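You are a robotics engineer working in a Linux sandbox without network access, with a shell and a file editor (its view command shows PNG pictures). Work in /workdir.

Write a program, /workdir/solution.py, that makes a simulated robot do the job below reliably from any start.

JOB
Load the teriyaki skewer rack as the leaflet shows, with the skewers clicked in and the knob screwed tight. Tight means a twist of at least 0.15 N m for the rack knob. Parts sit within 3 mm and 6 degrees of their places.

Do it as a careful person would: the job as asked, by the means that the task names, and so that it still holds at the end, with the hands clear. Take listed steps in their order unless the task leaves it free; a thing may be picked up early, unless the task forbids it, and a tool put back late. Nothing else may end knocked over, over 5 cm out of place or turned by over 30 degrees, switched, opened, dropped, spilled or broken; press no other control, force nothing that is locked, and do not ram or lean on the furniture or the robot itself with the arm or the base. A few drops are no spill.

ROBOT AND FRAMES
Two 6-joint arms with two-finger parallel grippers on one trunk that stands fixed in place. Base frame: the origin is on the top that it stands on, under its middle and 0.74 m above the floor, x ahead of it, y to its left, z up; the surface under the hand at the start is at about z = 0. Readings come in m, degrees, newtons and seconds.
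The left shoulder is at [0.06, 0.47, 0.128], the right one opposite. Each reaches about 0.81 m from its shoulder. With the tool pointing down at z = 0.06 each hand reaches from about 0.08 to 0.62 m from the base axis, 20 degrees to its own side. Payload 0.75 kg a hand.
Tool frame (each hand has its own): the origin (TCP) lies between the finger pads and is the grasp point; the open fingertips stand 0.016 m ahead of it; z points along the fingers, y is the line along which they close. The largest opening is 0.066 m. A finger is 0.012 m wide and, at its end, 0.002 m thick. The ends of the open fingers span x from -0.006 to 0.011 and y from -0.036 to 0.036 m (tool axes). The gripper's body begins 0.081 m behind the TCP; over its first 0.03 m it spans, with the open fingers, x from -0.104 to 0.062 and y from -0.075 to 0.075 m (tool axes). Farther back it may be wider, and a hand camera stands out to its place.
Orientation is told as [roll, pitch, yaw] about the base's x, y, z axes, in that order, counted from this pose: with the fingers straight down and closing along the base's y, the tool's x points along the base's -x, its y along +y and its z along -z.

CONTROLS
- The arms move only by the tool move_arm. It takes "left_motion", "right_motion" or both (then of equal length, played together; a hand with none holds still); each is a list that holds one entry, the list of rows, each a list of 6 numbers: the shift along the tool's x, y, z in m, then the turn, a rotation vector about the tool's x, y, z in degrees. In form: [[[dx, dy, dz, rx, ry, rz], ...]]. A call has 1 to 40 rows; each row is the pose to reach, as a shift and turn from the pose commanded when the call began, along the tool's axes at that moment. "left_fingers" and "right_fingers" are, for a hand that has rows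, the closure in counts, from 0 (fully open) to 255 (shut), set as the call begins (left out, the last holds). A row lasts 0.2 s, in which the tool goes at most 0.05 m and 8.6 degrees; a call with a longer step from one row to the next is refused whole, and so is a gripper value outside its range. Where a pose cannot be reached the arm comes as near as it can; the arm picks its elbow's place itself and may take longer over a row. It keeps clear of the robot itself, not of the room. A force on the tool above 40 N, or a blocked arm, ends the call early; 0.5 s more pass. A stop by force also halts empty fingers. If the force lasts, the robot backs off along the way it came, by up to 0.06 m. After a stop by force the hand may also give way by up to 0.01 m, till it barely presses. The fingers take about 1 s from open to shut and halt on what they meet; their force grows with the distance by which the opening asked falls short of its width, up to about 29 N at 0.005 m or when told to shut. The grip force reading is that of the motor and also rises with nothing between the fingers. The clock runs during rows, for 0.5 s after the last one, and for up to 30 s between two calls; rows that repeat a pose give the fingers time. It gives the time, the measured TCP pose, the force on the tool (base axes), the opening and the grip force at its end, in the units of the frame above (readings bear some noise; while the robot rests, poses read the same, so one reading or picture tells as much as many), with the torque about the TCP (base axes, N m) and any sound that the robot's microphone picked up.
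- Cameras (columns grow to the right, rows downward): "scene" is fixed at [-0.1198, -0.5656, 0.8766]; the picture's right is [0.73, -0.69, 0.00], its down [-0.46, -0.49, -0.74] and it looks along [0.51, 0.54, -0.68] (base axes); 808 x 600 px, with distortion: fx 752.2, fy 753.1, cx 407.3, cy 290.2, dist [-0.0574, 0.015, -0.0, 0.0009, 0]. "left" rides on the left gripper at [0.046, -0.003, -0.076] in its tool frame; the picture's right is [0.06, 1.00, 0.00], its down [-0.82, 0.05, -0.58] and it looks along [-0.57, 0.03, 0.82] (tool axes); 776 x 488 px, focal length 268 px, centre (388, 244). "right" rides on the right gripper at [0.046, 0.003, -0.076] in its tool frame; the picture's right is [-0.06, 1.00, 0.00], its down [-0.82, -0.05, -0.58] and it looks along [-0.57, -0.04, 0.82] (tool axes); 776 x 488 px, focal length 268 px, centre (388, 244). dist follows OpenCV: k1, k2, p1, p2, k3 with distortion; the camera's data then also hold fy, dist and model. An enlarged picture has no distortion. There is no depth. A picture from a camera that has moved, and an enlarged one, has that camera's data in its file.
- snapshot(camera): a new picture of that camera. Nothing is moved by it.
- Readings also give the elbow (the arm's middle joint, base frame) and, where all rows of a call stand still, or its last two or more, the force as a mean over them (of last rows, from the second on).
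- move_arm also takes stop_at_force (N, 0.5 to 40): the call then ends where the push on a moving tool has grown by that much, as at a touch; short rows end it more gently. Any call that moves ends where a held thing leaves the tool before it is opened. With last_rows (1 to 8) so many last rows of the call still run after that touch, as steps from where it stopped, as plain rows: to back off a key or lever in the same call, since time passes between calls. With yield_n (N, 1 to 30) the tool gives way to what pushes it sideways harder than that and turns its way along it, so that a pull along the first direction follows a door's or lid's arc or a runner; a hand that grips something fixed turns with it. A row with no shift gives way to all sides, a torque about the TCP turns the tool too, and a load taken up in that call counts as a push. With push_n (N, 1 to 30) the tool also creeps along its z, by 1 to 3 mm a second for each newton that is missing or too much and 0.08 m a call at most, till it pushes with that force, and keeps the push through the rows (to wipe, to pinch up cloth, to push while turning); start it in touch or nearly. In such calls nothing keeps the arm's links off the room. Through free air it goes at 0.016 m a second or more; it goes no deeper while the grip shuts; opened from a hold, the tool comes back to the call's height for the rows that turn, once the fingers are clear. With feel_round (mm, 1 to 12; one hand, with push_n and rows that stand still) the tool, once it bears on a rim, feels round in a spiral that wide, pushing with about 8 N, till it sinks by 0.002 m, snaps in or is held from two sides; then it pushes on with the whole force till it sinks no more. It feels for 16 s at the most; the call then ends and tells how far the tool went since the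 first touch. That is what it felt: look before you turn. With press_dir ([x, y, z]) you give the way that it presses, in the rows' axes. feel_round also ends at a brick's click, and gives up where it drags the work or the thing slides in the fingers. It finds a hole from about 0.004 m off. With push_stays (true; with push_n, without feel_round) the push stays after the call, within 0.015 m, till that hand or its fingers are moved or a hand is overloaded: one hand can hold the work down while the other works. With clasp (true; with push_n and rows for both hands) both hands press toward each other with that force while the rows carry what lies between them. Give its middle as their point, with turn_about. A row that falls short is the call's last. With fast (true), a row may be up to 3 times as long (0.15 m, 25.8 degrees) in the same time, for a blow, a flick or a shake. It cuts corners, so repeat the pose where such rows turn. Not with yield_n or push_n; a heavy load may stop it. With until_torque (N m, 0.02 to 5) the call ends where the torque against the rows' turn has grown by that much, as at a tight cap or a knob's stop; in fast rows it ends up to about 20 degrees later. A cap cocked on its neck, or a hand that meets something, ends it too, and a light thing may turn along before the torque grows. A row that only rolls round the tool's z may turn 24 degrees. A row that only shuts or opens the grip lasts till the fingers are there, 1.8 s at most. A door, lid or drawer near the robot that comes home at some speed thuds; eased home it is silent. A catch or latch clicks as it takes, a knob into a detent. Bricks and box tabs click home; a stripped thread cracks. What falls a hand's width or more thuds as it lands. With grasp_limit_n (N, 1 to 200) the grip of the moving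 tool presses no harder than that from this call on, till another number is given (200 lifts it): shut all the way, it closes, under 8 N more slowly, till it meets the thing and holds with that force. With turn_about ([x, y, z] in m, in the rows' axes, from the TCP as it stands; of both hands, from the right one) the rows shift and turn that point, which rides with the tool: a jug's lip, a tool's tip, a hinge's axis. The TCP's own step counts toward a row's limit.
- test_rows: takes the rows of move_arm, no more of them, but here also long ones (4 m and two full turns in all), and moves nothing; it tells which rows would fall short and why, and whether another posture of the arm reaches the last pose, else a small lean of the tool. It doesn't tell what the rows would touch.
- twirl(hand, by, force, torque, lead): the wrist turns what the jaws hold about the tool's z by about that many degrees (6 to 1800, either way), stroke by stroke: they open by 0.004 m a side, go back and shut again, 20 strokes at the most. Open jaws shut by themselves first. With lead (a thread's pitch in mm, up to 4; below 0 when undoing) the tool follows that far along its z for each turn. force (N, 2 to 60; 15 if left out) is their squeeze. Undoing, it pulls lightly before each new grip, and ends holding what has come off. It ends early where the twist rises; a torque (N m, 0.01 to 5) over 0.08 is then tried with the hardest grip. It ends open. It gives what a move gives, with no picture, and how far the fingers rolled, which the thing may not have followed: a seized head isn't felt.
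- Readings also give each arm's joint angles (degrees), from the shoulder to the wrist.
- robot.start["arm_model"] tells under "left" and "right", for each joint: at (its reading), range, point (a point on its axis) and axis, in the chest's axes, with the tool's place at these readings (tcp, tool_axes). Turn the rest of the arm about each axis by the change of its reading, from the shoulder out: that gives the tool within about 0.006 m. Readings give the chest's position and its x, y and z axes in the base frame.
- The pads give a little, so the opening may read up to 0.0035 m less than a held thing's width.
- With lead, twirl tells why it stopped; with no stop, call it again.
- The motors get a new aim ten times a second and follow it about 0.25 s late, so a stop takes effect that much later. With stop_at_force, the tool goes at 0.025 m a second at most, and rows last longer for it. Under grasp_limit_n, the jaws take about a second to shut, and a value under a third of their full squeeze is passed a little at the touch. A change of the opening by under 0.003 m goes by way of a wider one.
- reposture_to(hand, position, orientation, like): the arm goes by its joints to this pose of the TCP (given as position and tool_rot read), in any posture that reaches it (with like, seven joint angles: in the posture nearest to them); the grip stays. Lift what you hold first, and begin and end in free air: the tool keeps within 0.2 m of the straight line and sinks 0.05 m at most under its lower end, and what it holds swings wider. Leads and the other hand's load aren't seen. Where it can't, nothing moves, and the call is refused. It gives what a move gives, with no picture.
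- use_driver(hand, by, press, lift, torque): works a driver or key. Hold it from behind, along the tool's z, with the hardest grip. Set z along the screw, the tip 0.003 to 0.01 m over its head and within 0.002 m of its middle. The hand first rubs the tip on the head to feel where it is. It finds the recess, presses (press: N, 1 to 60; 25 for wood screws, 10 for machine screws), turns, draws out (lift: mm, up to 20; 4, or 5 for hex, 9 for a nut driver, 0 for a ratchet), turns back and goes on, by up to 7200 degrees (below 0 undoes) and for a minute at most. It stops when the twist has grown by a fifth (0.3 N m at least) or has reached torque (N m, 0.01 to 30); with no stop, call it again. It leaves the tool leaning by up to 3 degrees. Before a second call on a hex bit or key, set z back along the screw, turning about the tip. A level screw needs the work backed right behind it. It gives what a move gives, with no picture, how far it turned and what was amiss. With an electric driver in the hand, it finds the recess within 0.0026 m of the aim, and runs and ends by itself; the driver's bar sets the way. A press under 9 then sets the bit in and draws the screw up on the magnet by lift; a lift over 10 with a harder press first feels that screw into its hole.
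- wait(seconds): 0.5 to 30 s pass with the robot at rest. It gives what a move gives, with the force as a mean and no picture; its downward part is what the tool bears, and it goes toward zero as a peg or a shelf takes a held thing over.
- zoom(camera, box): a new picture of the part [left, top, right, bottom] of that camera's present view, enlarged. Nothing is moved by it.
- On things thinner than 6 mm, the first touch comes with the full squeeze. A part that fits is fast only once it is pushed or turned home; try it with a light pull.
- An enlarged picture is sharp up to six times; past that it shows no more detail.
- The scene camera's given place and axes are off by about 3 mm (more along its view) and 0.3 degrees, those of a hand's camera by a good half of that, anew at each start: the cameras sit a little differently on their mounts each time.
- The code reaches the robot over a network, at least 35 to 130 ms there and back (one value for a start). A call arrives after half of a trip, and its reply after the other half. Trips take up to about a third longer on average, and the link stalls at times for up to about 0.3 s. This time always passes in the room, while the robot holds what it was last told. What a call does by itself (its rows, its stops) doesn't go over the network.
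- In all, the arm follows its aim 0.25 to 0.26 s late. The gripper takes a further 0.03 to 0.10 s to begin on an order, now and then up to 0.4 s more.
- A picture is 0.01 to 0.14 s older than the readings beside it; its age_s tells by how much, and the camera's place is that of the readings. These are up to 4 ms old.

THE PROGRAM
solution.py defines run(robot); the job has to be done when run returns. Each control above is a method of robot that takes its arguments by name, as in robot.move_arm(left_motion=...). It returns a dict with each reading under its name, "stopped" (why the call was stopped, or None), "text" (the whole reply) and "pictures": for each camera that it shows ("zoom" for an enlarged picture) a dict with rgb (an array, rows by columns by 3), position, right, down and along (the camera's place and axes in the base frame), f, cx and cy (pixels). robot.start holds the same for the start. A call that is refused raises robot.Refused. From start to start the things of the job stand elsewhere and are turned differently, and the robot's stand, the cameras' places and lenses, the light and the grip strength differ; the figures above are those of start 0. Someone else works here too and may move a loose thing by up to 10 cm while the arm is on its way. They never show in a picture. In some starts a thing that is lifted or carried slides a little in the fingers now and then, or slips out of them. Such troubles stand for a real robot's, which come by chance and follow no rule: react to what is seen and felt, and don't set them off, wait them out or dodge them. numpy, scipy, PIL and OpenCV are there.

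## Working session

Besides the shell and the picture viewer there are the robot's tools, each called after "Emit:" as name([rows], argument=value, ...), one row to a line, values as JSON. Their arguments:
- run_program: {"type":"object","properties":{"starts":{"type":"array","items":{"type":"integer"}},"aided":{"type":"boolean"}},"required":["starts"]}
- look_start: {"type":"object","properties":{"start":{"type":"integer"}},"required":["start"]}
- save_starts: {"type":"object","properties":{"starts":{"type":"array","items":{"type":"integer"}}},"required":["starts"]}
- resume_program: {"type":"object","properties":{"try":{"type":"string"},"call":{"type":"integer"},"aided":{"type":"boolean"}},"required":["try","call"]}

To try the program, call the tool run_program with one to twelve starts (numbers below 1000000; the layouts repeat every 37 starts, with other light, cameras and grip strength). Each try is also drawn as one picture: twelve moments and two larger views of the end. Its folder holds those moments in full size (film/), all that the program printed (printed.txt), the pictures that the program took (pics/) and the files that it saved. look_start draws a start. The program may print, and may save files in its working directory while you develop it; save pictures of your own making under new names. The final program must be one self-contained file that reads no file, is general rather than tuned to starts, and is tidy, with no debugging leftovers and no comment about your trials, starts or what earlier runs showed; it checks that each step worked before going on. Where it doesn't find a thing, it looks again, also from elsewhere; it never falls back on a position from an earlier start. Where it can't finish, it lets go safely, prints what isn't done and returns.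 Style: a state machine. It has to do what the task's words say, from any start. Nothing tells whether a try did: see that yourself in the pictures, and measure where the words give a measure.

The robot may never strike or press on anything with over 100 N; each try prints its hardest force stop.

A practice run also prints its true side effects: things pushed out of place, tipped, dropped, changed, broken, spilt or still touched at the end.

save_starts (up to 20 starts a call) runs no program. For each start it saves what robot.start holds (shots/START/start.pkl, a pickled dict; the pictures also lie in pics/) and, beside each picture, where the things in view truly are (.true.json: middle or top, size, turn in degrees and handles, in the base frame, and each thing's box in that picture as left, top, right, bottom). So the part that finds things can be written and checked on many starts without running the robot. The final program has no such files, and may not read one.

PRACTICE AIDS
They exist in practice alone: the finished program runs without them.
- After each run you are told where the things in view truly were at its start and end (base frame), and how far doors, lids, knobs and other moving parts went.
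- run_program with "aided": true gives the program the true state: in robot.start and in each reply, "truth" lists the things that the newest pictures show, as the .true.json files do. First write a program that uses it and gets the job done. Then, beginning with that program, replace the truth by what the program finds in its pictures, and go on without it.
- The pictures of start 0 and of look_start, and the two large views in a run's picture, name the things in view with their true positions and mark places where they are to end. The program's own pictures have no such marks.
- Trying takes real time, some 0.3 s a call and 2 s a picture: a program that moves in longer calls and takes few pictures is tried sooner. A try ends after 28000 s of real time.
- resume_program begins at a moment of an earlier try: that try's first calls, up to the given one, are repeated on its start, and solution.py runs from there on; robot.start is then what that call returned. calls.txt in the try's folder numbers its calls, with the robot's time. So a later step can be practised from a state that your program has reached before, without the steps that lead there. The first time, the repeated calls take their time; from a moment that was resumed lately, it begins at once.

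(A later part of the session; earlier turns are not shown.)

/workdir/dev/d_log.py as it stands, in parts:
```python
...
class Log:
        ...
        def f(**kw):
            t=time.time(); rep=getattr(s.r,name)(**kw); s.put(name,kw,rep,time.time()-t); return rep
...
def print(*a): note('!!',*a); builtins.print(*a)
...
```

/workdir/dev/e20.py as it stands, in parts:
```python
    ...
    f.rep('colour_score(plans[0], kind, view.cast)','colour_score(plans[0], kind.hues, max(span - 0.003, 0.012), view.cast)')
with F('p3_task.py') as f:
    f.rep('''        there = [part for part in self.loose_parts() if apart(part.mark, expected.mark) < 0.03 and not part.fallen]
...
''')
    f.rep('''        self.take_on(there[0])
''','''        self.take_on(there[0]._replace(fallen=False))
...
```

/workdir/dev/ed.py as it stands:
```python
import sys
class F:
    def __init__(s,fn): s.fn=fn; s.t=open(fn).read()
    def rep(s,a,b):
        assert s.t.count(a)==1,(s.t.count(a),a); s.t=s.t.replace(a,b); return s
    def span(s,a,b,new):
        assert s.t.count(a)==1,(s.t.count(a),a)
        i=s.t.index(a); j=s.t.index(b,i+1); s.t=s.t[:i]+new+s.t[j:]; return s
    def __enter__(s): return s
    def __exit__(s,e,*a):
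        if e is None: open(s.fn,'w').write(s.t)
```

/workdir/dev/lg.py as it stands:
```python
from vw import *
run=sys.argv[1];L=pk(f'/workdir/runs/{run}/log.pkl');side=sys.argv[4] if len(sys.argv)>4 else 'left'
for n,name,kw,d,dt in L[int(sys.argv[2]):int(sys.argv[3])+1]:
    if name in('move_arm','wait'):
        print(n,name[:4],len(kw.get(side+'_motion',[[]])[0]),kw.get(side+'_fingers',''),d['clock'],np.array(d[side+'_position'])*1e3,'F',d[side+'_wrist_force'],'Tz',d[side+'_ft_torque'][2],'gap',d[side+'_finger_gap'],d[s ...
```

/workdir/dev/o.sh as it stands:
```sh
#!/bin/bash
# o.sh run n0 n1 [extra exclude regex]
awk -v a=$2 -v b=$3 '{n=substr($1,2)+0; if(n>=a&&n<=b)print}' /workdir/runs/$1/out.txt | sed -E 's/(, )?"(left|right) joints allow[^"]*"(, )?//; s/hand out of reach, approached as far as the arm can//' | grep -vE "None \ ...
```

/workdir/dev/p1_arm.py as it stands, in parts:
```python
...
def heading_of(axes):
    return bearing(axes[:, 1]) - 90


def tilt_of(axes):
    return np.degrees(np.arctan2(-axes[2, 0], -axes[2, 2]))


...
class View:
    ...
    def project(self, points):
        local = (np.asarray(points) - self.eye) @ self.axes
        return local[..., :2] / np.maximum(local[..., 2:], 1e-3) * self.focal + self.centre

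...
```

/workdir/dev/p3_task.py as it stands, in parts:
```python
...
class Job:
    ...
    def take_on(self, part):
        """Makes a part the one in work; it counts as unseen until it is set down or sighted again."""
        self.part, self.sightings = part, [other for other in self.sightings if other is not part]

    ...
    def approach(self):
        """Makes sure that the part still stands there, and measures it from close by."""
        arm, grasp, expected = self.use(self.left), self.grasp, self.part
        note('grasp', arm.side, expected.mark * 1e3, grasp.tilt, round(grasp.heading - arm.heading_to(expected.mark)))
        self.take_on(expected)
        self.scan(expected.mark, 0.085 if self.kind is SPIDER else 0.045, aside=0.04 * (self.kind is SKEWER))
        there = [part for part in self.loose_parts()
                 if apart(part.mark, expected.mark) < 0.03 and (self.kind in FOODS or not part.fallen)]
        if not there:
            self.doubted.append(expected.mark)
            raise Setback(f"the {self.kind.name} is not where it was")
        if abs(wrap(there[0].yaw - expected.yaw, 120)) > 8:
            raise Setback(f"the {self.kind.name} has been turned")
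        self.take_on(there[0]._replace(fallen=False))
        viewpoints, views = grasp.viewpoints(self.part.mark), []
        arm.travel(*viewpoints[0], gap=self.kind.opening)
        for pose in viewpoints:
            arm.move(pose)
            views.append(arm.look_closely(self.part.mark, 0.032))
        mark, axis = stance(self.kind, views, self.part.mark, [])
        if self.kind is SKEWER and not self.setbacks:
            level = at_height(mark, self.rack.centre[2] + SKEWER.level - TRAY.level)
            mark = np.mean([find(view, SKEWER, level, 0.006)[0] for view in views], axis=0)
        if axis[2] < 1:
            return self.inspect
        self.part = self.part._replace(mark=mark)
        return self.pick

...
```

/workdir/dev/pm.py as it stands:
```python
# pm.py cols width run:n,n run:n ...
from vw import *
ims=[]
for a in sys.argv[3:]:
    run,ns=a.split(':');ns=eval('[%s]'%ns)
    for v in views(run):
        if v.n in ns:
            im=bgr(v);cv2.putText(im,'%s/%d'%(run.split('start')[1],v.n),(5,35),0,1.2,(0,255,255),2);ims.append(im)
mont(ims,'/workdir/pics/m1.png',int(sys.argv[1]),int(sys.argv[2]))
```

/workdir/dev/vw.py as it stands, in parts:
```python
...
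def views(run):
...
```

Emit:
run_program(starts=[222,223,224,225,226,227,228,229,230,231,232,233], aided=true)

```text
start 222: the program ran to its end; ended at 2416 s after 1782 calls; force stops 0; side effects: none; picture: runs/034_start222/film.png
truly, at the start (base frame, m): skewer rack middle [0.361, 0.145, 0.094], turned -90.0 degrees; chicken chunk middle [0.22, 0.445, 0.02], turned 107.0 degrees; chicken chunk middle [0.241, 0.376, 0.02], turned 154.0 degrees; chicken chunk middle [0.262, 0.307, 0.02], turned -159.0 degrees; mushroom cap middle [0.25, -0.027, 0.021], turned 118.0 degrees; mushroom cap middle [0.247, -0.099, 0.021], turned 165.0 degrees; mushroom cap middle [0.243, -0.171, 0.021], turned -148.0 degrees; chicken chunk middle [0.289, 0.466, 0.02], turned 169.0 degrees; chicken chunk middle [0.31, 0.397, 0.02], turned -144.0 degrees; chicken chunk middle [0.331, 0.328, 0.02], turned -97.0 degrees; pineapple chunk middle [0.32, -0.031, 0.018], turned -180.0 degrees; pineapple chunk middle [0.317, -0.104, 0.018], turned -133.0 degrees; pineapple chunk middle [0.315, -0.176, 0.018], turned -86.0 degrees; broccoli crown middle [0.394, -0.034, 0.029], turned -149.0 degrees; broccoli crown middle [0.39, -0.106, 0.029], turned -102.0 degrees; broccoli crown middle [0.387, -0.178, 0.029], turned -55.0 degrees
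truly, at the end (base frame, m): skewer rack middle [0.361, 0.145, 0.094], turned -90.0 degrees; chicken chunk middle [0.39, 0.094, 0.042], turned -52.0 degrees; chicken chunk middle [0.391, 0.196, 0.042], turned 116.0 degrees; chicken chunk middle [0.39, 0.094, 0.088], turned -168.0 degrees; mushroom cap middle [0.389, 0.095, 0.065], turned 144.0 degrees; mushroom cap middle [0.303, 0.145, 0.065], turned -178.0 degrees; mushroom cap middle [0.391, 0.194, 0.065], turned -133.0 degrees; chicken chunk middle [0.302, 0.145, 0.042], turned 168.0 degrees; chicken chunk middle [0.303, 0.145, 0.088], turned 177.0 degrees; chicken chunk middle [0.39, 0.194, 0.088], turned -136.0 degrees; pineapple chunk middle [0.389, 0.094, 0.108], turned -166.0 degrees; pineapple chunk middle [0.302, 0.142, 0.108], turned -120.0 degrees; pineapple chunk middle [0.388, 0.193, 0.108], turned -115.0 degrees; broccoli crown middle [0.389, 0.096, 0.135], turned -144.0 degrees; broccoli crown middle [0.302, 0.147, 0.135], turned -95.0 degrees; broccoli crown middle [0.39, 0.196, 0.135], turned -91.0 degrees
approach: the skewer is not where it was
approach: the skewer is not where it was
approach: the chicken is not where it was
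approach: the chicken is not where it was
approach: the chicken is not where it was
approach: the mushroom is not where it was
approach: the mushroom is not where it was
approach: the chicken is not where it was
approach: the chicken is not where it was
approach: the chicken is not where it was
approach: the pineapple is not where it was
approach: the pineapple is not where it was
approach: the broccoli is not where it was
approach: the broccoli is not where it was

start 223: the program ran to its end; ended at 591 s after 372 calls; force stops 0; side effects: none; picture: runs/034_start223/film.png
truly, at the start (base frame, m): skewer rack middle [0.379, 0.095, 0.094], turned -91.0 degrees; chicken chunk middle [0.181, 0.41, 0.02], turned 81.0 degrees; chicken chunk middle [0.169, 0.339, 0.02], turned 128.0 degrees; chicken chunk middle [0.158, 0.268, 0.02], turned 175.0 degrees; mushroom cap middle [0.226, -0.081, 0.021], turned 122.0 degrees; mushroom cap middle [0.228, -0.153, 0.021], turned 169.0 degrees; mushroom cap middle [0.229, -0.225, 0.021], turned -144.0 degrees; chicken chunk middle [0.252, 0.398, 0.02], turned 143.0 degrees; chicken chunk middle [0.24, 0.327, 0.02], turned -170.0 degrees; chicken chunk middle [0.229, 0.256, 0.02], turned -123.0 degrees; pineapple chunk middle [0.297, -0.08, 0.018], turned -176.0 degrees; pineapple chunk middle [0.299, -0.153, 0.018], turned -129.0 degrees; pineapple chunk middle [0.301, -0.226, 0.018], turned -82.0 degrees; broccoli crown middle [0.37, -0.078, 0.029], turned -145.0 degrees; broccoli crown middle [0.371, -0.15, 0.029], turned -98.0 degrees; broccoli crown middle [0.373, -0.222, 0.029], turned -51.0 degrees
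truly, at the end (base frame, m): skewer rack middle [0.429, 0.066, 0.094], turned -91.0 degrees; chicken chunk middle [0.181, 0.41, 0.02], turned 81.0 degrees; chicken chunk middle [0.169, 0.339, 0.02], turned 128.0 degrees; chicken chunk middle [0.158, 0.268, 0.02], turned 175.0 degrees; mushroom cap middle [0.226, -0.081, 0.021], turned 122.0 degrees; mushroom cap middle [0.228, -0.153, 0.021], turned 169.0 degrees; mushroom cap middle [0.229, -0.225, 0.021], turned -144.0 degrees; chicken chunk middle [0.252, 0.398, 0.02], turned 143.0 degrees; chicken chunk middle [0.24, 0.327, 0.02], turned -170.0 degrees; chicken chunk middle [0.229, 0.256, 0.02], turned -123.0 degrees; pineapple chunk middle [0.297, -0.08, 0.018], turned -176.0 degrees; pineapple chunk middle [0.299, -0.153, 0.018], turned -129.0 degrees; pineapple chunk middle [0.301, -0.226, 0.018], turned -82.0 degrees; broccoli crown middle [0.37, -0.078, 0.029], turned -145.0 degrees; broccoli crown middle [0.371, -0.15, 0.029], turned -98.0 degrees; broccoli crown middle [0.373, -0.222, 0.029], turned -51.0 degrees
seat_skewer: the rack has been moved
approach: the skewer is not where it was
seat_skewer: the rack has been moved
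approach: the skewer is not where it was
seat_skewer: the rack has been moved
approach: the skewer is not where it was
approach: the skewer cannot be measured
approach: the skewer cannot be measured
approach: the skewer cannot be measured

start 224: the program ran to its end; ended at 2607 s after 1986 calls; force stops 0; side effects: none; picture: runs/034_start224/film.png
truly, at the start (base frame, m): skewer rack middle [0.36, 0.144, 0.094], turned -92.0 degrees; chicken chunk middle [0.25, 0.475, 0.02], turned 92.0 degrees; chicken chunk middle [0.252, 0.403, 0.02], turned 139.0 degrees; chicken chunk middle [0.255, 0.331, 0.02], turned -174.0 degrees; mushroom cap middle [0.239, -0.02, 0.021], turned 119.0 degrees; mushroom cap middle [0.236, -0.092, 0.021], turned 166.0 degrees; mushroom cap middle [0.233, -0.164, 0.021], turned -147.0 degrees; chicken chunk middle [0.321, 0.478, 0.02], turned 154.0 degrees; chicken chunk middle [0.324, 0.406, 0.02], turned -159.0 degrees; chicken chunk middle [0.327, 0.334, 0.02], turned -112.0 degrees; pineapple chunk middle [0.309, -0.023, 0.018], turned -179.0 degrees; pineapple chunk middle [0.307, -0.096, 0.018], turned -132.0 degrees; pineapple chunk middle [0.305, -0.168, 0.018], turned -85.0 degrees; broccoli crown middle [0.383, -0.025, 0.029], turned -148.0 degrees; broccoli crown middle [0.38, -0.097, 0.029], turned -101.0 degrees; broccoli crown middle [0.377, -0.169, 0.029], turned -54.0 degrees
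truly, at the end (base frame, m): skewer rack middle [0.36, 0.143, 0.094], turned -91.0 degrees; chicken chunk middle [0.386, 0.091, 0.042], turned 43.0 degrees; chicken chunk middle [0.302, 0.145, 0.042], turned 113.0 degrees; chicken chunk middle [0.39, 0.193, 0.042], turned 156.0 degrees; mushroom cap middle [0.386, 0.092, 0.065], turned 139.0 degrees; mushroom cap middle [0.3, 0.144, 0.065], turned -176.0 degrees; mushroom cap middle [0.39, 0.193, 0.065], turned -144.0 degrees; chicken chunk middle [0.386, 0.092, 0.088], turned 104.0 degrees; chicken chunk middle [0.301, 0.143, 0.088], turned 129.0 degrees; chicken chunk middle [0.389, 0.192, 0.088], turned -144.0 degrees; pineapple chunk middle [0.384, 0.091, 0.108], turned -165.0 degrees; pineapple chunk middle [0.3, 0.142, 0.108], turned -120.0 degrees; pineapple chunk middle [0.389, 0.191, 0.108], turned -116.0 degrees; broccoli crown middle [0.388, 0.093, 0.135], turned -145.0 degrees; broccoli crown middle [0.3, 0.144, 0.135], turned -93.0 degrees; broccoli crown middle [0.392, 0.194, 0.135], turned 150.0 degrees
approach: the skewer is not where it was
approach: the skewer is not where it was
approach: the chicken is not where it was
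approach: the chicken is not where it was
approach: the mushroom is not where it was
approach: the mushroom is not where it was
approach: the chicken is not where it was
approach: the chicken is not where it was
approach: the chicken is not where it was
approach: the chicken cannot be measured
approach: the pineapple is not where it was
approach: the pineapple is not where it was
approach: the broccoli is not where it was
approach: the broccoli is not where it was

start 225: the program ran to its end; ended at 2367 s after 1785 calls; force stops 0; side effects: none; picture: runs/034_start225/film.png
truly, at the start (base frame, m): skewer rack middle [0.391, 0.146, 0.094], turned -88.0 degrees; chicken chunk middle [0.198, 0.447, 0.02], turned 109.0 degrees; chicken chunk middle [0.221, 0.378, 0.02], turned 156.0 degrees; chicken chunk middle [0.244, 0.31, 0.02], turned -157.0 degrees; mushroom cap middle [0.274, -0.012, 0.021], turned 116.0 degrees; mushroom cap middle [0.268, -0.084, 0.021], turned 163.0 degrees; mushroom cap middle [0.261, -0.155, 0.021], turned -150.0 degrees; chicken chunk middle [0.266, 0.47, 0.02], turned 171.0 degrees; chicken chunk middle [0.289, 0.401, 0.02], turned -142.0 degrees; chicken chunk middle [0.312, 0.333, 0.02], turned -95.0 degrees; pineapple chunk middle [0.344, -0.018, 0.018], turned 178.0 degrees; pineapple chunk middle [0.338, -0.091, 0.018], turned -135.0 degrees; pineapple chunk middle [0.333, -0.163, 0.018], turned -88.0 degrees; broccoli crown middle [0.418, -0.024, 0.029], turned -151.0 degrees; broccoli crown middle [0.411, -0.096, 0.029], turned -104.0 degrees; broccoli crown middle [0.404, -0.168, 0.029], turned -57.0 degrees
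truly, at the end (base frame, m): skewer rack middle [0.391, 0.146, 0.094], turned -88.0 degrees; chicken chunk middle [0.42, 0.197, 0.042], turned 55.0 degrees; chicken chunk middle [0.423, 0.098, 0.042], turned 115.0 degrees; chicken chunk middle [0.335, 0.144, 0.088], turned -166.0 degrees; mushroom cap middle [0.421, 0.097, 0.065], turned 142.0 degrees; mushroom cap middle [0.335, 0.144, 0.065], turned 179.0 degrees; mushroom cap middle [0.42, 0.196, 0.065], turned -139.0 degrees; chicken chunk middle [0.334, 0.143, 0.042], turned 133.0 degrees; chicken chunk middle [0.423, 0.098, 0.088], turned -173.0 degrees; chicken chunk middle [0.419, 0.198, 0.088], turned -131.0 degrees; pineapple chunk middle [0.333, 0.144, 0.108], turned -173.0 degrees; pineapple chunk middle [0.423, 0.095, 0.108], turned -104.0 degrees; pineapple chunk middle [0.418, 0.197, 0.108], turned -119.0 degrees; broccoli crown middle [0.422, 0.098, 0.135], turned -147.0 degrees; broccoli crown middle [0.333, 0.143, 0.135], turned -99.0 degrees; broccoli crown middle [0.418, 0.198, 0.135], turned -94.0 degrees
approach: the skewer is not where it was
approach: the skewer is not where it was
approach: the chicken is not where it was
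approach: the chicken is not where it was
approach: the mushroom is not where it was
approach: the mushroom is not where it was
approach: the chicken is not where it was
approach: the chicken is not where it was
approach: the chicken is not where it was
approach: the pineapple is not where it was
approach: the pineapple is not where it was
approach: the broccoli is not where it was
approach: the broccoli is not where it was

start 226: the program ran to its end; ended at 2842 s after 2161 calls; force stops 0; side effects: none; picture: runs/034_start226/film.png
truly, at the start (base frame, m): skewer rack middle [0.361, 0.145, 0.094], turned -90.0 degrees; chicken chunk middle [0.198, 0.468, 0.02], turned 93.0 degrees; chicken chunk middle [0.201, 0.396, 0.02], turned 140.0 degrees; chicken chunk middle [0.205, 0.324, 0.02], turned -173.0 degrees; mushroom cap middle [0.313, -0.016, 0.021], turned 117.0 degrees; mushroom cap middle [0.307, -0.087, 0.021], turned 164.0 degrees; mushroom cap middle [0.302, -0.159, 0.021], turned -149.0 degrees; chicken chunk middle [0.269, 0.472, 0.02], turned 155.0 degrees; chicken chunk middle [0.273, 0.4, 0.02], turned -158.0 degrees; chicken chunk middle [0.277, 0.328, 0.02], turned -111.0 degrees; pineapple chunk middle [0.383, -0.021, 0.018], turned 179.0 degrees; pineapple chunk middle [0.378, -0.094, 0.018], turned -134.0 degrees; pineapple chunk middle [0.374, -0.167, 0.018], turned -87.0 degrees; broccoli crown middle [0.457, -0.026, 0.029], turned -150.0 degrees; broccoli crown middle [0.451, -0.098, 0.029], turned -103.0 degrees; broccoli crown middle [0.445, -0.17, 0.029], turned -56.0 degrees
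truly, at the end (base frame, m): skewer rack middle [0.361, 0.145, 0.094], turned -90.0 degrees; chicken chunk middle [0.303, 0.143, 0.088], turned 42.0 degrees; chicken chunk middle [0.391, 0.094, 0.042], turned -87.0 degrees; chicken chunk middle [0.304, 0.145, 0.042], turned 163.0 degrees; mushroom cap middle [0.388, 0.095, 0.065], turned 107.0 degrees; mushroom cap middle [0.303, 0.143, 0.065], turned 169.0 degrees; mushroom cap middle [0.39, 0.194, 0.065], turned 156.0 degrees; chicken chunk middle [0.39, 0.195, 0.042], turned 95.0 degrees; chicken chunk middle [0.391, 0.094, 0.088], turned 172.0 degrees; chicken chunk middle [0.391, 0.194, 0.088], turned -149.0 degrees; pineapple chunk middle [0.388, 0.095, 0.108], turned -175.0 degrees; pineapple chunk middle [0.303, 0.143, 0.108], turned -127.0 degrees; pineapple chunk middle [0.391, 0.192, 0.108], turned -83.0 degrees; broccoli crown middle [0.392, 0.095, 0.135], turned -146.0 degrees; broccoli crown middle [0.304, 0.145, 0.135], turned 143.0 degrees; broccoli crown middle [0.389, 0.193, 0.135], turned -15.0 degrees
approach: the skewer is not where it was
approach: the skewer is not where it was
approach: the chicken is not where it was
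approach: the chicken is not where it was
approach: the mushroom is not where it was
approach: the mushroom is not where it was
approach: the chicken is not where it was
approach: the chicken is not where it was
approach: the chicken is not where it was
approach: the pineapple is not where it was
approach: the pineapple is not where it was
approach: the broccoli is not where it was
inspect: stopped in row 5 (left hand): the held thing left the tool; the commanded pose is now the measured one
approach: the broccoli is not where it was
approach: the broccoli is not where it was
approach: the broccoli is not where it was

start 227: the program ran to its end; ended at 2310 s after 1798 calls; force stops 0; side effects: none; picture: runs/034_start227/film.png
truly, at the start (base frame, m): skewer rack middle [0.371, 0.135, 0.094], turned -93.0 degrees; chicken chunk middle [0.223, 0.486, 0.02], turned 90.0 degrees; chicken chunk middle [0.223, 0.414, 0.02], turned 137.0 degrees; chicken chunk middle [0.224, 0.342, 0.02], turned -176.0 degrees; mushroom cap middle [0.275, -0.035, 0.021], turned 123.0 degrees; mushroom cap middle [0.277, -0.107, 0.021], turned 170.0 degrees; mushroom cap middle [0.28, -0.179, 0.021], turned -143.0 degrees; chicken chunk middle [0.295, 0.486, 0.02], turned 152.0 degrees; chicken chunk middle [0.295, 0.414, 0.02], turned -161.0 degrees; chicken chunk middle [0.296, 0.342, 0.02], turned -114.0 degrees; pineapple chunk middle [0.345, -0.033, 0.018], turned -175.0 degrees; pineapple chunk middle [0.348, -0.106, 0.018], turned -128.0 degrees; pineapple chunk middle [0.352, -0.178, 0.018], turned -81.0 degrees; broccoli crown middle [0.419, -0.03, 0.029], turned -144.0 degrees; broccoli crown middle [0.421, -0.102, 0.029], turned -97.0 degrees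; broccoli crown middle [0.423, -0.174, 0.029], turned -50.0 degrees
truly, at the end (base frame, m): skewer rack middle [0.37, 0.134, 0.094], turned -94.0 degrees; chicken chunk middle [0.31, 0.138, 0.088], turned -14.0 degrees; chicken chunk middle [0.396, 0.083, 0.042], turned 90.0 degrees; chicken chunk middle [0.312, 0.137, 0.042], turned 164.0 degrees; mushroom cap middle [0.395, 0.083, 0.065], turned 149.0 degrees; mushroom cap middle [0.311, 0.14, 0.065], turned -173.0 degrees; mushroom cap middle [0.403, 0.182, 0.065], turned -169.0 degrees; chicken chunk middle [0.402, 0.182, 0.042], turned 83.0 degrees; chicken chunk middle [0.394, 0.082, 0.088], turned 166.0 degrees; chicken chunk middle [0.401, 0.182, 0.088], turned -150.0 degrees; pineapple chunk middle [0.392, 0.083, 0.108], turned 170.0 degrees; pineapple chunk middle [0.31, 0.138, 0.108], turned -119.0 degrees; pineapple chunk middle [0.401, 0.18, 0.108], turned -120.0 degrees; broccoli crown middle [0.394, 0.081, 0.135], turned -142.0 degrees; broccoli crown middle [0.311, 0.14, 0.135], turned -93.0 degrees; broccoli crown middle [0.15, 0.118, 0.019], turned 98.0 degrees
approach: the skewer is not where it was
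approach: the skewer is not where it was
approach: the chicken is not where it was
approach: the chicken is not where it was
approach: the chicken is not where it was
approach: the mushroom is not where it was
approach: the mushroom is not where it was
approach: the chicken is not where it was
approach: the chicken is not where it was
approach: the chicken is not where it was
approach: the pineapple is not where it was
approach: the pineapple is not where it was
approach: the broccoli is not where it was
approach: the broccoli is not where it was
approach: row 1 steps farther than a row can; nothing moved
recover: row 1 steps farther than a row can; nothing moved
recover: row 1 steps farther than a row can; nothing moved
recover: row 1 steps farther than a row can; nothing moved
recover: row 1 steps farther than a row can; nothing moved
recover: row 1 steps farther than a row can; nothing moved
recover: row 1 steps farther than a row can; nothing moved
recover: row 1 steps farther than a row can; nothing moved
recover: row 1 steps farther than a row can; nothing moved
recover: row 1 steps farther than a row can; nothing moved
recover: row 1 steps farther than a row can; nothing moved
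recover: row 1 steps farther than a row can; nothing moved

start 228: the program ran to its end; ended at 2425 s after 1731 calls; force stops 0; side effects: none; picture: runs/034_start228/film.png
truly, at the start (base frame, m): skewer rack middle [0.368, 0.14, 0.094], turned -88.0 degrees; chicken chunk middle [0.233, 0.503, 0.02], turned 89.0 degrees; chicken chunk middle [0.232, 0.431, 0.02], turned 136.0 degrees; chicken chunk middle [0.231, 0.359, 0.02], turned -177.0 degrees; mushroom cap middle [0.257, -0.023, 0.021], turned 118.0 degrees; mushroom cap middle [0.253, -0.095, 0.021], turned 165.0 degrees; mushroom cap middle [0.249, -0.167, 0.021], turned -148.0 degrees; chicken chunk middle [0.305, 0.502, 0.02], turned 151.0 degrees; chicken chunk middle [0.304, 0.43, 0.02], turned -162.0 degrees; chicken chunk middle [0.303, 0.358, 0.02], turned -115.0 degrees; pineapple chunk middle [0.327, -0.028, 0.018], turned 180.0 degrees; pineapple chunk middle [0.324, -0.101, 0.018], turned -133.0 degrees; pineapple chunk middle [0.321, -0.173, 0.018], turned -86.0 degrees; broccoli crown middle [0.401, -0.032, 0.029], turned -149.0 degrees; broccoli crown middle [0.397, -0.104, 0.029], turned -102.0 degrees; broccoli crown middle [0.392, -0.176, 0.029], turned -55.0 degrees
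truly, at the end (base frame, m): skewer rack middle [0.368, 0.14, 0.094], turned -88.0 degrees; chicken chunk middle [0.399, 0.091, 0.042], turned 3.0 degrees; chicken chunk middle [0.311, 0.138, 0.042], turned 73.0 degrees; chicken chunk middle [0.397, 0.191, 0.042], turned 153.0 degrees; mushroom cap middle [0.4, 0.091, 0.065], turned 142.0 degrees; mushroom cap middle [0.396, 0.193, 0.065], turned 163.0 degrees; mushroom cap middle [0.312, 0.137, 0.065], turned -127.0 degrees; chicken chunk middle [0.401, 0.09, 0.088], turned 94.0 degrees; chicken chunk middle [0.312, 0.138, 0.088], turned 155.0 degrees; chicken chunk middle [0.397, 0.192, 0.088], turned -156.0 degrees; pineapple chunk middle [0.398, 0.09, 0.108], turned -167.0 degrees; pineapple chunk middle [0.31, 0.138, 0.108], turned -119.0 degrees; pineapple chunk middle [0.396, 0.191, 0.108], turned -130.0 degrees; broccoli crown middle [0.399, 0.091, 0.135], turned -151.0 degrees; broccoli crown middle [0.31, 0.139, 0.135], turned -103.0 degrees; broccoli crown middle [0.395, 0.192, 0.135], turned -54.0 degrees
approach: the skewer is not where it was
approach: the skewer is not where it was
approach: the chicken is not where it was
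approach: the chicken is not where it was
approach: the mushroom is not where it was
approach: the mushroom cannot be measured
approach: the mushroom is not where it was
approach: the chicken is not where it was
approach: the chicken is not where it was
approach: the pineapple is not where it was
approach: the pineapple is not where it was
approach: the broccoli is not where it was
approach: the broccoli is not where it was

start 229: the program ran to its end; ended at 2341 s after 1855 calls; force stops 0; side effects: none; picture: runs/034_start229/film.png
truly, at the start (base frame, m): skewer rack middle [0.361, 0.145, 0.094], turned -90.0 degrees; chicken chunk middle [0.186, 0.451, 0.02], turned 92.0 degrees; chicken chunk middle [0.189, 0.379, 0.02], turned 139.0 degrees; chicken chunk middle [0.191, 0.307, 0.02], turned -174.0 degrees; mushroom cap middle [0.233, -0.007, 0.021], turned 119.0 degrees; mushroom cap middle [0.231, -0.079, 0.021], turned 166.0 degrees; mushroom cap middle [0.228, -0.151, 0.021], turned -147.0 degrees; chicken chunk middle [0.258, 0.454, 0.02], turned 154.0 degrees; chicken chunk middle [0.261, 0.382, 0.02], turned -159.0 degrees; chicken chunk middle [0.263, 0.31, 0.02], turned -112.0 degrees; pineapple chunk middle [0.304, -0.01, 0.018], turned -179.0 degrees; pineapple chunk middle [0.302, -0.083, 0.018], turned -132.0 degrees; pineapple chunk middle [0.3, -0.155, 0.018], turned -85.0 degrees; broccoli crown middle [0.378, -0.012, 0.029], turned -148.0 degrees; broccoli crown middle [0.375, -0.084, 0.029], turned -101.0 degrees; broccoli crown middle [0.372, -0.156, 0.029], turned -54.0 degrees
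truly, at the end (base frame, m): skewer rack middle [0.36, 0.146, 0.094], turned -90.0 degrees; chicken chunk middle [0.388, 0.096, 0.042], turned 173.0 degrees; chicken chunk middle [0.389, 0.197, 0.088], turned 75.0 degrees; chicken chunk middle [0.389, 0.195, 0.042], turned 169.0 degrees; mushroom cap middle [0.389, 0.096, 0.065], turned 146.0 degrees; mushroom cap middle [0.301, 0.146, 0.065], turned -176.0 degrees; mushroom cap middle [0.39, 0.196, 0.065], turned -139.0 degrees; chicken chunk middle [0.302, 0.146, 0.042], turned 47.0 degrees; chicken chunk middle [0.388, 0.095, 0.088], turned 170.0 degrees; chicken chunk middle [0.301, 0.147, 0.088], turned -136.0 degrees; pineapple chunk middle [0.387, 0.096, 0.108], turned -163.0 degrees; pineapple chunk middle [0.301, 0.145, 0.108], turned -118.0 degrees; pineapple chunk middle [0.39, 0.195, 0.108], turned -100.0 degrees; broccoli crown middle [0.389, 0.096, 0.135], turned 173.0 degrees; broccoli crown middle [0.302, 0.147, 0.135], turned -93.0 degrees; broccoli crown middle [0.389, 0.197, 0.135], turned -73.0 degrees
approach: the skewer is not where it was
approach: the skewer is not where it was
inspect: the fingers have missed the chicken
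approach: the chicken is not where it was
approach: the chicken is not where it was
approach: the mushroom is not where it was
approach: the mushroom is not where it was
approach: the chicken is not where it was
approach: the chicken is not where it was
approach: the chicken is not where it was
approach: the pineapple is not where it was
approach: the pineapple is not where it was
approach: the broccoli is not where it was
approach: the broccoli is not where it was

start 230: the program ran to its end; ended at 2447 s after 1802 calls; force stops 0; side effects: none; picture: runs/034_start230/film.png
truly, at the start (base frame, m): skewer rack middle [0.389, 0.14, 0.094], turned -94.0 degrees; chicken chunk middle [0.226, 0.492, 0.02], turned 83.0 degrees; chicken chunk middle [0.217, 0.421, 0.02], turned 130.0 degrees; chicken chunk middle [0.208, 0.349, 0.02], turned 177.0 degrees; mushroom cap middle [0.225, -0.036, 0.021], turned 122.0 degrees; mushroom cap middle [0.227, -0.108, 0.021], turned 169.0 degrees; mushroom cap middle [0.228, -0.18, 0.021], turned -144.0 degrees; chicken chunk middle [0.297, 0.483, 0.02], turned 145.0 degrees; chicken chunk middle [0.288, 0.412, 0.02], turned -168.0 degrees; chicken chunk middle [0.28, 0.34, 0.02], turned -121.0 degrees; pineapple chunk middle [0.296, -0.035, 0.018], turned -176.0 degrees; pineapple chunk middle [0.297, -0.108, 0.018], turned -129.0 degrees; pineapple chunk middle [0.3, -0.181, 0.018], turned -82.0 degrees; broccoli crown middle [0.37, -0.033, 0.029], turned -145.0 degrees; broccoli crown middle [0.37, -0.105, 0.029], turned -98.0 degrees; broccoli crown middle [0.371, -0.178, 0.029], turned -51.0 degrees
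truly, at the end (base frame, m): skewer rack middle [0.389, 0.14, 0.094], turned -94.0 degrees; chicken chunk middle [0.333, 0.144, 0.042], turned -71.0 degrees; chicken chunk middle [0.416, 0.087, 0.042], turned -49.0 degrees; chicken chunk middle [0.423, 0.187, 0.042], turned 115.0 degrees; mushroom cap middle [0.415, 0.089, 0.065], turned 147.0 degrees; mushroom cap middle [0.332, 0.143, 0.065], turned -165.0 degrees; mushroom cap middle [0.423, 0.187, 0.065], turned -127.0 degrees; chicken chunk middle [0.332, 0.145, 0.088], turned 88.0 degrees; chicken chunk middle [0.414, 0.088, 0.088], turned 158.0 degrees; chicken chunk middle [0.423, 0.187, 0.088], turned -154.0 degrees; pineapple chunk middle [0.412, 0.089, 0.108], turned -159.0 degrees; pineapple chunk middle [0.331, 0.144, 0.108], turned -112.0 degrees; pineapple chunk middle [0.422, 0.187, 0.108], turned -120.0 degrees; broccoli crown middle [0.416, 0.089, 0.135], turned -161.0 degrees; broccoli crown middle [0.332, 0.145, 0.135], turned -87.0 degrees; broccoli crown middle [0.42, 0.188, 0.135], turned -48.0 degrees
approach: the skewer is not where it was
approach: the skewer is not where it was
approach: the chicken is not where it was
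approach: the chicken is not where it was
approach: the mushroom is not where it was
approach: the mushroom is not where it was
approach: the mushroom cannot be measured
approach: the mushroom is not where it was
approach: the chicken is not where it was
approach: the chicken is not where it was
approach: the chicken is not where it was
approach: the pineapple is not where it was
approach: the pineapple is not where it was
approach: the broccoli is not where it was
approach: the broccoli is not where it was

start 231: the program ran to its end; ended at 2382 s after 1734 calls; force stops 0; side effects: none; picture: runs/034_start231/film.png
truly, at the start (base frame, m): skewer rack middle [0.376, 0.135, 0.094], turned -90.0 degrees; chicken chunk middle [0.214, 0.447, 0.02], turned 106.0 degrees; chicken chunk middle [0.233, 0.378, 0.02], turned 153.0 degrees; chicken chunk middle [0.253, 0.308, 0.02], turned -160.0 degrees; mushroom cap middle [0.21, -0.024, 0.021], turned 119.0 degrees; mushroom cap middle [0.208, -0.096, 0.021], turned 166.0 degrees; mushroom cap middle [0.206, -0.168, 0.021], turned -147.0 degrees; chicken chunk middle [0.283, 0.466, 0.02], turned 168.0 degrees; chicken chunk middle [0.303, 0.397, 0.02], turned -145.0 degrees; chicken chunk middle [0.322, 0.328, 0.02], turned -98.0 degrees; pineapple chunk middle [0.28, -0.026, 0.018], turned -179.0 degrees; pineapple chunk middle [0.279, -0.099, 0.018], turned -132.0 degrees; pineapple chunk middle [0.278, -0.172, 0.018], turned -85.0 degrees; broccoli crown middle [0.354, -0.027, 0.029], turned -148.0 degrees; broccoli crown middle [0.351, -0.099, 0.029], turned -101.0 degrees; broccoli crown middle [0.349, -0.172, 0.029], turned -54.0 degrees
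truly, at the end (base frame, m): skewer rack middle [0.375, 0.135, 0.094], turned -91.0 degrees; chicken chunk middle [0.404, 0.085, 0.042], turned -145.0 degrees; chicken chunk middle [0.317, 0.137, 0.042], turned 128.0 degrees; chicken chunk middle [0.403, 0.086, 0.088], turned -169.0 degrees; mushroom cap middle [0.402, 0.085, 0.065], turned 146.0 degrees; mushroom cap middle [0.317, 0.137, 0.065], turned -171.0 degrees; mushroom cap middle [0.403, 0.186, 0.065], turned -135.0 degrees; chicken chunk middle [0.405, 0.186, 0.042], turned 131.0 degrees; chicken chunk middle [0.316, 0.136, 0.088], turned 175.0 degrees; chicken chunk middle [0.405, 0.187, 0.088], turned -137.0 degrees; pineapple chunk middle [0.401, 0.086, 0.108], turned -162.0 degrees; pineapple chunk middle [0.317, 0.136, 0.108], turned -115.0 degrees; pineapple chunk middle [0.405, 0.184, 0.108], turned -77.0 degrees; broccoli crown middle [0.404, 0.086, 0.135], turned -162.0 degrees; broccoli crown middle [0.316, 0.138, 0.135], turned -90.0 degrees; broccoli crown middle [0.403, 0.187, 0.135], turned -69.0 degrees
approach: the skewer is not where it was
approach: the skewer is not where it was
approach: the chicken is not where it was
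approach: the chicken is not where it was
approach: the mushroom is not where it was
approach: the mushroom is not where it was
approach: the mushroom cannot be measured
approach: the mushroom is not where it was
approach: the chicken is not where it was
approach: the chicken is not where it was
approach: the pineapple is not where it was
approach: the pineapple is not where it was
approach: the broccoli is not where it was
approach: the broccoli is not where it was

start 232: the program ran to its end; ended at 2247 s after 1653 calls; force stops 0; side effects: none; picture: runs/034_start232/film.png
truly, at the start (base frame, m): skewer rack middle [0.361, 0.145, 0.094], turned -90.0 degrees; chicken chunk middle [0.233, 0.452, 0.02], turned 95.0 degrees; chicken chunk middle [0.238, 0.38, 0.02], turned 142.0 degrees; chicken chunk middle [0.244, 0.309, 0.02], turned -171.0 degrees; mushroom cap middle [0.264, -0.022, 0.021], turned 125.0 degrees; mushroom cap middle [0.269, -0.094, 0.021], turned 172.0 degrees; mushroom cap middle [0.274, -0.166, 0.021], turned -141.0 degrees; chicken chunk middle [0.304, 0.458, 0.02], turned 157.0 degrees; chicken chunk middle [0.31, 0.386, 0.02], turned -156.0 degrees; chicken chunk middle [0.316, 0.315, 0.02], turned -109.0 degrees; pineapple chunk middle [0.334, -0.017, 0.018], turned -173.0 degrees; pineapple chunk middle [0.34, -0.09, 0.018], turned -126.0 degrees; pineapple chunk middle [0.346, -0.162, 0.018], turned -79.0 degrees; broccoli crown middle [0.408, -0.011, 0.029], turned -142.0 degrees; broccoli crown middle [0.413, -0.083, 0.029], turned -95.0 degrees; broccoli crown middle [0.417, -0.155, 0.029], turned -48.0 degrees
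truly, at the end (base frame, m): skewer rack middle [0.361, 0.145, 0.094], turned -90.0 degrees; chicken chunk middle [0.39, 0.094, 0.042], turned -48.0 degrees; chicken chunk middle [0.303, 0.145, 0.042], turned 130.0 degrees; chicken chunk middle [0.39, 0.195, 0.042], turned 157.0 degrees; mushroom cap middle [0.39, 0.094, 0.065], turned 162.0 degrees; mushroom cap middle [0.303, 0.146, 0.065], turned -170.0 degrees; mushroom cap middle [0.39, 0.195, 0.065], turned -143.0 degrees; chicken chunk middle [0.391, 0.095, 0.088], turned 115.0 degrees; chicken chunk middle [0.303, 0.145, 0.088], turned 170.0 degrees; chicken chunk middle [0.391, 0.195, 0.088], turned -152.0 degrees; pineapple chunk middle [0.388, 0.095, 0.108], turned 170.0 degrees; pineapple chunk middle [0.302, 0.144, 0.108], turned -117.0 degrees; pineapple chunk middle [0.39, 0.194, 0.108], turned -109.0 degrees; broccoli crown middle [0.39, 0.096, 0.135], turned -136.0 degrees; broccoli crown middle [0.301, 0.146, 0.135], turned -89.0 degrees; broccoli crown middle [0.39, 0.195, 0.135], turned -89.0 degrees
approach: the skewer is not where it was
approach: the skewer is not where it was
approach: the chicken is not where it was
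approach: the chicken is not where it was
approach: the mushroom is not where it was
approach: the mushroom is not where it was
approach: the chicken is not where it was
approach: the chicken is not where it was
approach: the chicken is not where it was
approach: the pineapple is not where it was
approach: the pineapple is not where it was
approach: the broccoli is not where it was

start 233: the program ran to its end; ended at 2523 s after 1875 calls; force stops 0; side effects: none; picture: runs/034_start233/film.png
truly, at the start (base frame, m): skewer rack middle [0.361, 0.145, 0.094], turned -90.0 degrees; chicken chunk middle [0.224, 0.477, 0.02], turned 72.0 degrees; chicken chunk middle [0.201, 0.408, 0.02], turned 119.0 degrees; chicken chunk middle [0.179, 0.34, 0.02], turned 166.0 degrees; mushroom cap middle [0.267, -0.025, 0.021], turned 126.0 degrees; mushroom cap middle [0.273, -0.096, 0.021], turned 173.0 degrees; mushroom cap middle [0.279, -0.168, 0.021], turned -140.0 degrees; chicken chunk middle [0.292, 0.454, 0.02], turned 134.0 degrees; chicken chunk middle [0.27, 0.386, 0.02], turned -179.0 degrees; chicken chunk middle [0.247, 0.317, 0.02], turned -132.0 degrees; pineapple chunk middle [0.337, -0.019, 0.018], turned -172.0 degrees; pineapple chunk middle [0.344, -0.092, 0.018], turned -125.0 degrees; pineapple chunk middle [0.351, -0.164, 0.018], turned -78.0 degrees; broccoli crown middle [0.411, -0.012, 0.029], turned -141.0 degrees; broccoli crown middle [0.416, -0.084, 0.029], turned -94.0 degrees; broccoli crown middle [0.422, -0.156, 0.029], turned -47.0 degrees
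truly, at the end (base frame, m): skewer rack middle [0.361, 0.145, 0.094], turned -90.0 degrees; chicken chunk middle [0.302, 0.144, 0.042], turned 166.0 degrees; chicken chunk middle [0.391, 0.093, 0.042], turned -50.0 degrees; chicken chunk middle [0.39, 0.194, 0.042], turned 116.0 degrees; mushroom cap middle [0.391, 0.095, 0.065], turned 148.0 degrees; mushroom cap middle [0.304, 0.145, 0.065], turned -170.0 degrees; mushroom cap middle [0.39, 0.196, 0.065], turned -140.0 degrees; chicken chunk middle [0.304, 0.144, 0.088], turned 85.0 degrees; chicken chunk middle [0.391, 0.094, 0.088], turned 151.0 degrees; chicken chunk middle [0.391, 0.195, 0.088], turned -159.0 degrees; pineapple chunk middle [0.387, 0.096, 0.108], turned 175.0 degrees; pineapple chunk middle [0.389, 0.194, 0.108], turned -130.0 degrees; pineapple chunk middle [0.303, 0.145, 0.108], turned -97.0 degrees; broccoli crown middle [0.389, 0.097, 0.135], turned -115.0 degrees; broccoli crown middle [0.301, 0.145, 0.135], turned -91.0 degrees; broccoli crown middle [0.389, 0.194, 0.135], turned -58.0 degrees
approach: the skewer is not where it was
approach: the skewer is not where it was
approach: the chicken is not where it was
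approach: the chicken is not where it was
approach: the mushroom is not where it was
approach: the mushroom is not where it was
approach: the chicken is not where it was
approach: the chicken is not where it was
approach: the chicken is not where it was
approach: the pineapple is not where it was
approach: the pineapple cannot be measured
approach: the pineapple is not where it was
approach: the pineapple is not where it was
approach: the broccoli is not where it was
approach: the broccoli is not where it was
```

```bash
cd /workdir/dev; python - <<'E'
from ed import F
with F('p3_task.py') as f:
    f.rep("self.take_on(there[0]._replace(fallen=False))","self.take_on(there[0])")
E
grep -n "row 1 steps" ../runs/034_start227/out.txt | head -1; n=$(grep "row 1 steps" ../runs/034_start227/out.txt | head -1 | tr -d '[' | cut -d']' -f1); H=14 W=260 ./o.sh 034_start227 $((n-25)) $n; python lg.py 034_start227 $((n-4)) $((n+2)) | cut -c1-250; H=60 ./o.sh 034_start223 60 372 "truth|lags"
```

```text
750:[1786] !! approach: row 1 steps farther than a row can; nothing moved
[1774] lags -2.2/2 -1.7/2 -1.2/0 -1.0/1 -1.5/-1 0.2/2 -0.8/3 -0.8/1 -0.8/2 -0.4/1 -0.6/3 1.6/4
[1775] lags 1.8/6
[1776] truth broccoli crown [151. 117. 19.] [-11.05 -5.17 5.43] tilt 4 yaw 59
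[1776] set down [-1.82 -1.13 -5.57] [ -89.16 2.23 144.59 95.29 24.07 -126.02]
[1782] seen br(152,123) kn(186,182)
[1782] ===== 3 broccoli 2 setbacks 3 clock 2301.6 real 2182
[1784] grasp left [152.17 122.58 45. ] 15 -50
[1786] seen br(151,122)
[1786] !! approach: row 1 steps farther than a row can; nothing moved
[1786] -- recover
[1786] !! recover: row 1 steps farther than a row can; nothing moved
[1786] -- recover
[1786] !! recover: row 1 steps farther than a row can; nothing moved
[1786] -- recover
1785 move 3 0 2305.7 [166.9 122.1 257.4] F [0.0, 0.4, -2.0] Tz -0.09 gap 0.0659 0.1 
[60] seen sk(435,240) sk(433,283) sk(431,325)
[62] seen sp(557,405) sk(431,324)
[64] seen ch(246,333) ch(257,404)
[66] seen ch(174,343) ch(245,333) ch(185,414) ch(256,403) ch(231,563)
[68] seen ch(235,261) ch(164,271) ch(175,342) ch(246,332) ch(256,402)
[68] -- sight_rack
[74] rack [439.19 74.35 31.1 ] -0.34 3.4
[74] ===== 20 skewer 0 setbacks 0 clock 137.3 real 237
[76] grasp left [435.01 240.49 25. ] 26 25
[78] seen sk(433,283) sk(435,240)
[83] measure skewer [435.08 240.55 25.94] [0.45 0.49] 0.1
[83] measure skewer [435.13 240.51 25.54] [0.43 0.49] 0.1
[88] at grasp [-0.37 0.22 0.23] [ 1.4 -1.4 1.1]
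[91] held [ 55.33 0. 111.48] [-0.31 -0.23 0.15] 0.37 0.0033
[96] held [ 55.02 -0.23 111.63] [ 0.02 -0.94 -0.01] 0.38 0.0033
[96] socket [0. 0. 0.] 0.0
[97] !! seat_skewer: the rack has been moved
[97] -- recover
[100] put [200. 155. 0.] 0 1
[118] set down [ 1.56 -0.79 2.71] [-65.86 -15.53 127.04 -3.18 42.33 -0.08]
[124] seen kn(248,67) sk(200,154)
[128] -- sight_rack
[134] rack [438.89 74.16 30.93] -0.37 3.67
[134] ===== 20 skewer 0 setbacks 2 clock 215.3 real 311
[136] grasp left [435.15 240.46 25. ] 26 50
[138] seen sk(433,283)
[138] !! approach: the skewer is not where it was
[138] -- recover
[142] -- sight_rack
[148] rack [438.76 74.47 31.38] -0.39 3.56
[148] ===== 20 skewer 0 setbacks 3 clock 234.9 real 331
[150] grasp left [432.71 282.78 25. ] 26 25
[152] seen sk(431,325) sk(433,282)
[157] measure skewer [432.76 282.62 25.95] [0.44 0.48] 0.04
[157] measure skewer [432.81 282.6 25.57] [0.41 0.47] 0.05
[162] at grasp [0.28 1.02 0.2 ] [1.1 0.2 3.1]
[166] held [ 54.14 -0. 110.68] [ 0.67 -0.91 -0.33] 0.41 0.0035
[171] held [ 54.81 -0.91 110.35] [ 0.05 -0.4 -0.02] 0.39 0.0035
[171] socket [0. 0. 0.] 0.0
[172] !! seat_skewer: the rack has been moved
[172] -- recover
[175] put [150. 55. 0.] 0 1
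[192] set down [ 1.97 -0.88 1.57] [-77.57 -0.94 111.94 -3.06 42.41 -0.16]
[198] seen kn(249,67) sk(150,54)
[202] -- sight_rack
[208] rack [438.71 74.16 30.67] -0.37 3.51
[208] ===== 20 skewer 0 setbacks 5 clock 317.6 real 420
[210] grasp left [432.92 281.8 25. ] 26 25
[212] seen sk(430,325)
[212] !! approach: the skewer is not where it was
[212] -- recover
[216] -- sight_rack
[222] rack [438.95 74.35 31.11] -0.36 3.48
[222] ===== 20 skewer 0 setbacks 6 clock 338.1 real 447
[224] grasp left [430.47 324.74 25. ] 26 50
[226] seen sk(431,324)
[231] measure skewer [430.33 324.3 26.09] [0.46 0.45] 0.06
[231] measure skewer [430.34 324.28 25.89] [0.42 0.43] 0.03
[242] at grasp [ 0.19 0.04 -0.48] [0.6 0.6 2.1]
[245] held [ 54.68 -0. 110.76] [ 0.02 -1.28 -0.01] 0.38 0.0034
```

```bash
cd /workdir/dev; python pm.py 2 700 034_start223:96,97,72,171; cat > t41.py <<'E'
from vw import *
V={v.n:v for v in views('034_start223')}
v=V[96];print(v.args,v.tcp,tilt_of(v.tool_axes),heading_of(v.tool_axes),v.project(v.args[0][1]));print(V[97].project(v.args[0][1]))
E
python t41.py; cat fk.py
```

```text
([array([0.47, 0.02, 0.11]), array([0.47, 0.02, 0.03])], 0.024) [0.47 0.02 0.23] 25.870827373712633 -47.71844086857265 [401.5  -88.78]
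[397.98 -25.66]
from vw import *
import _lib,time
def easel_of(run,arm):
    fn=f'/tmp/easel_{run}.pkl'
    if not os.path.exists(fn):
        V=[v for v in views(run) if v.by=='calibrate_arms' and v.side=='left']
        for v in V: v.place(arm.true_pose(v.joints,arm.errors),arm.mount(arm.errors))
        P=[]
        for t in find_tracks(V):
            eyes=np.array([V[i].eye for i,_ in t]); rays=np.array([unit(V[i].axes@np.r_[x,1]) for i,x in t]); p,f=meet(eyes,rays)
            if f>.01 and np.linalg.norm(np.cross(p-eyes,rays),axis=1).max()<.0015: P+=[p]*len(t)
        pickle.dump(np.array(P),open(fn,'wb'))
    return easel_balls(pickle.load(open(fn,'rb')))
def mkjob(run):
    d=pk(f'/workdir/runs/{run}/log.pkl')[0][3]
    class R:
        start=d; n=0
        def test_rows(s,**k): s.n+=1; return ''
    job=Job(R()); S=eval(open(f'/workdir/runs/{run}/states.txt').readline().split(' ',1)[1]); K={k.name:k for k in PARTS}
    for a in (job.left,job.right):
        a.errors=np.array(S['arms'][a.side]['errors']); a.read(d); a.worst=0
        def move(*poses,a=a,step=.03,**k):
            w=a.way(poses,step); a.joints=w[-1]; a.tcp,a.axes=a.true_pose(a.joints,a.errors); W=np.degrees(w)
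            if W[:,4].max()>124 or W[:,4].min()<8 or np.abs(W[:,[0,3,5]]).max()>172 or np.abs(np.diff(W,axis=0)).max()>35: print('   LIMIT',a.side,sys._getframe(1).f_code.co_name,W.min(0).round(),W.max(0).round())
        a.move=move; a.come_down=a.lower=lambda p,x,a=a,**k:a.move((p,x)); a.look=lambda:0
        def grip(g,a=a,**k): a.gap=g or .038
        a.grip=grip
    for k in('sightings','laid_out'): setattr(job,k,[Sighting(K[n],np.array(m),y,f) for n,m,y,f in S[k]])
    for k,v in S['rack'].items(): setattr(job.rack,k,np.array(v))
    job.rack.yaw=S['yaw']; job.easel=list(np.array(S['easel'])) if 'easel' in S else easel_of(run,job.left)
    return job
```

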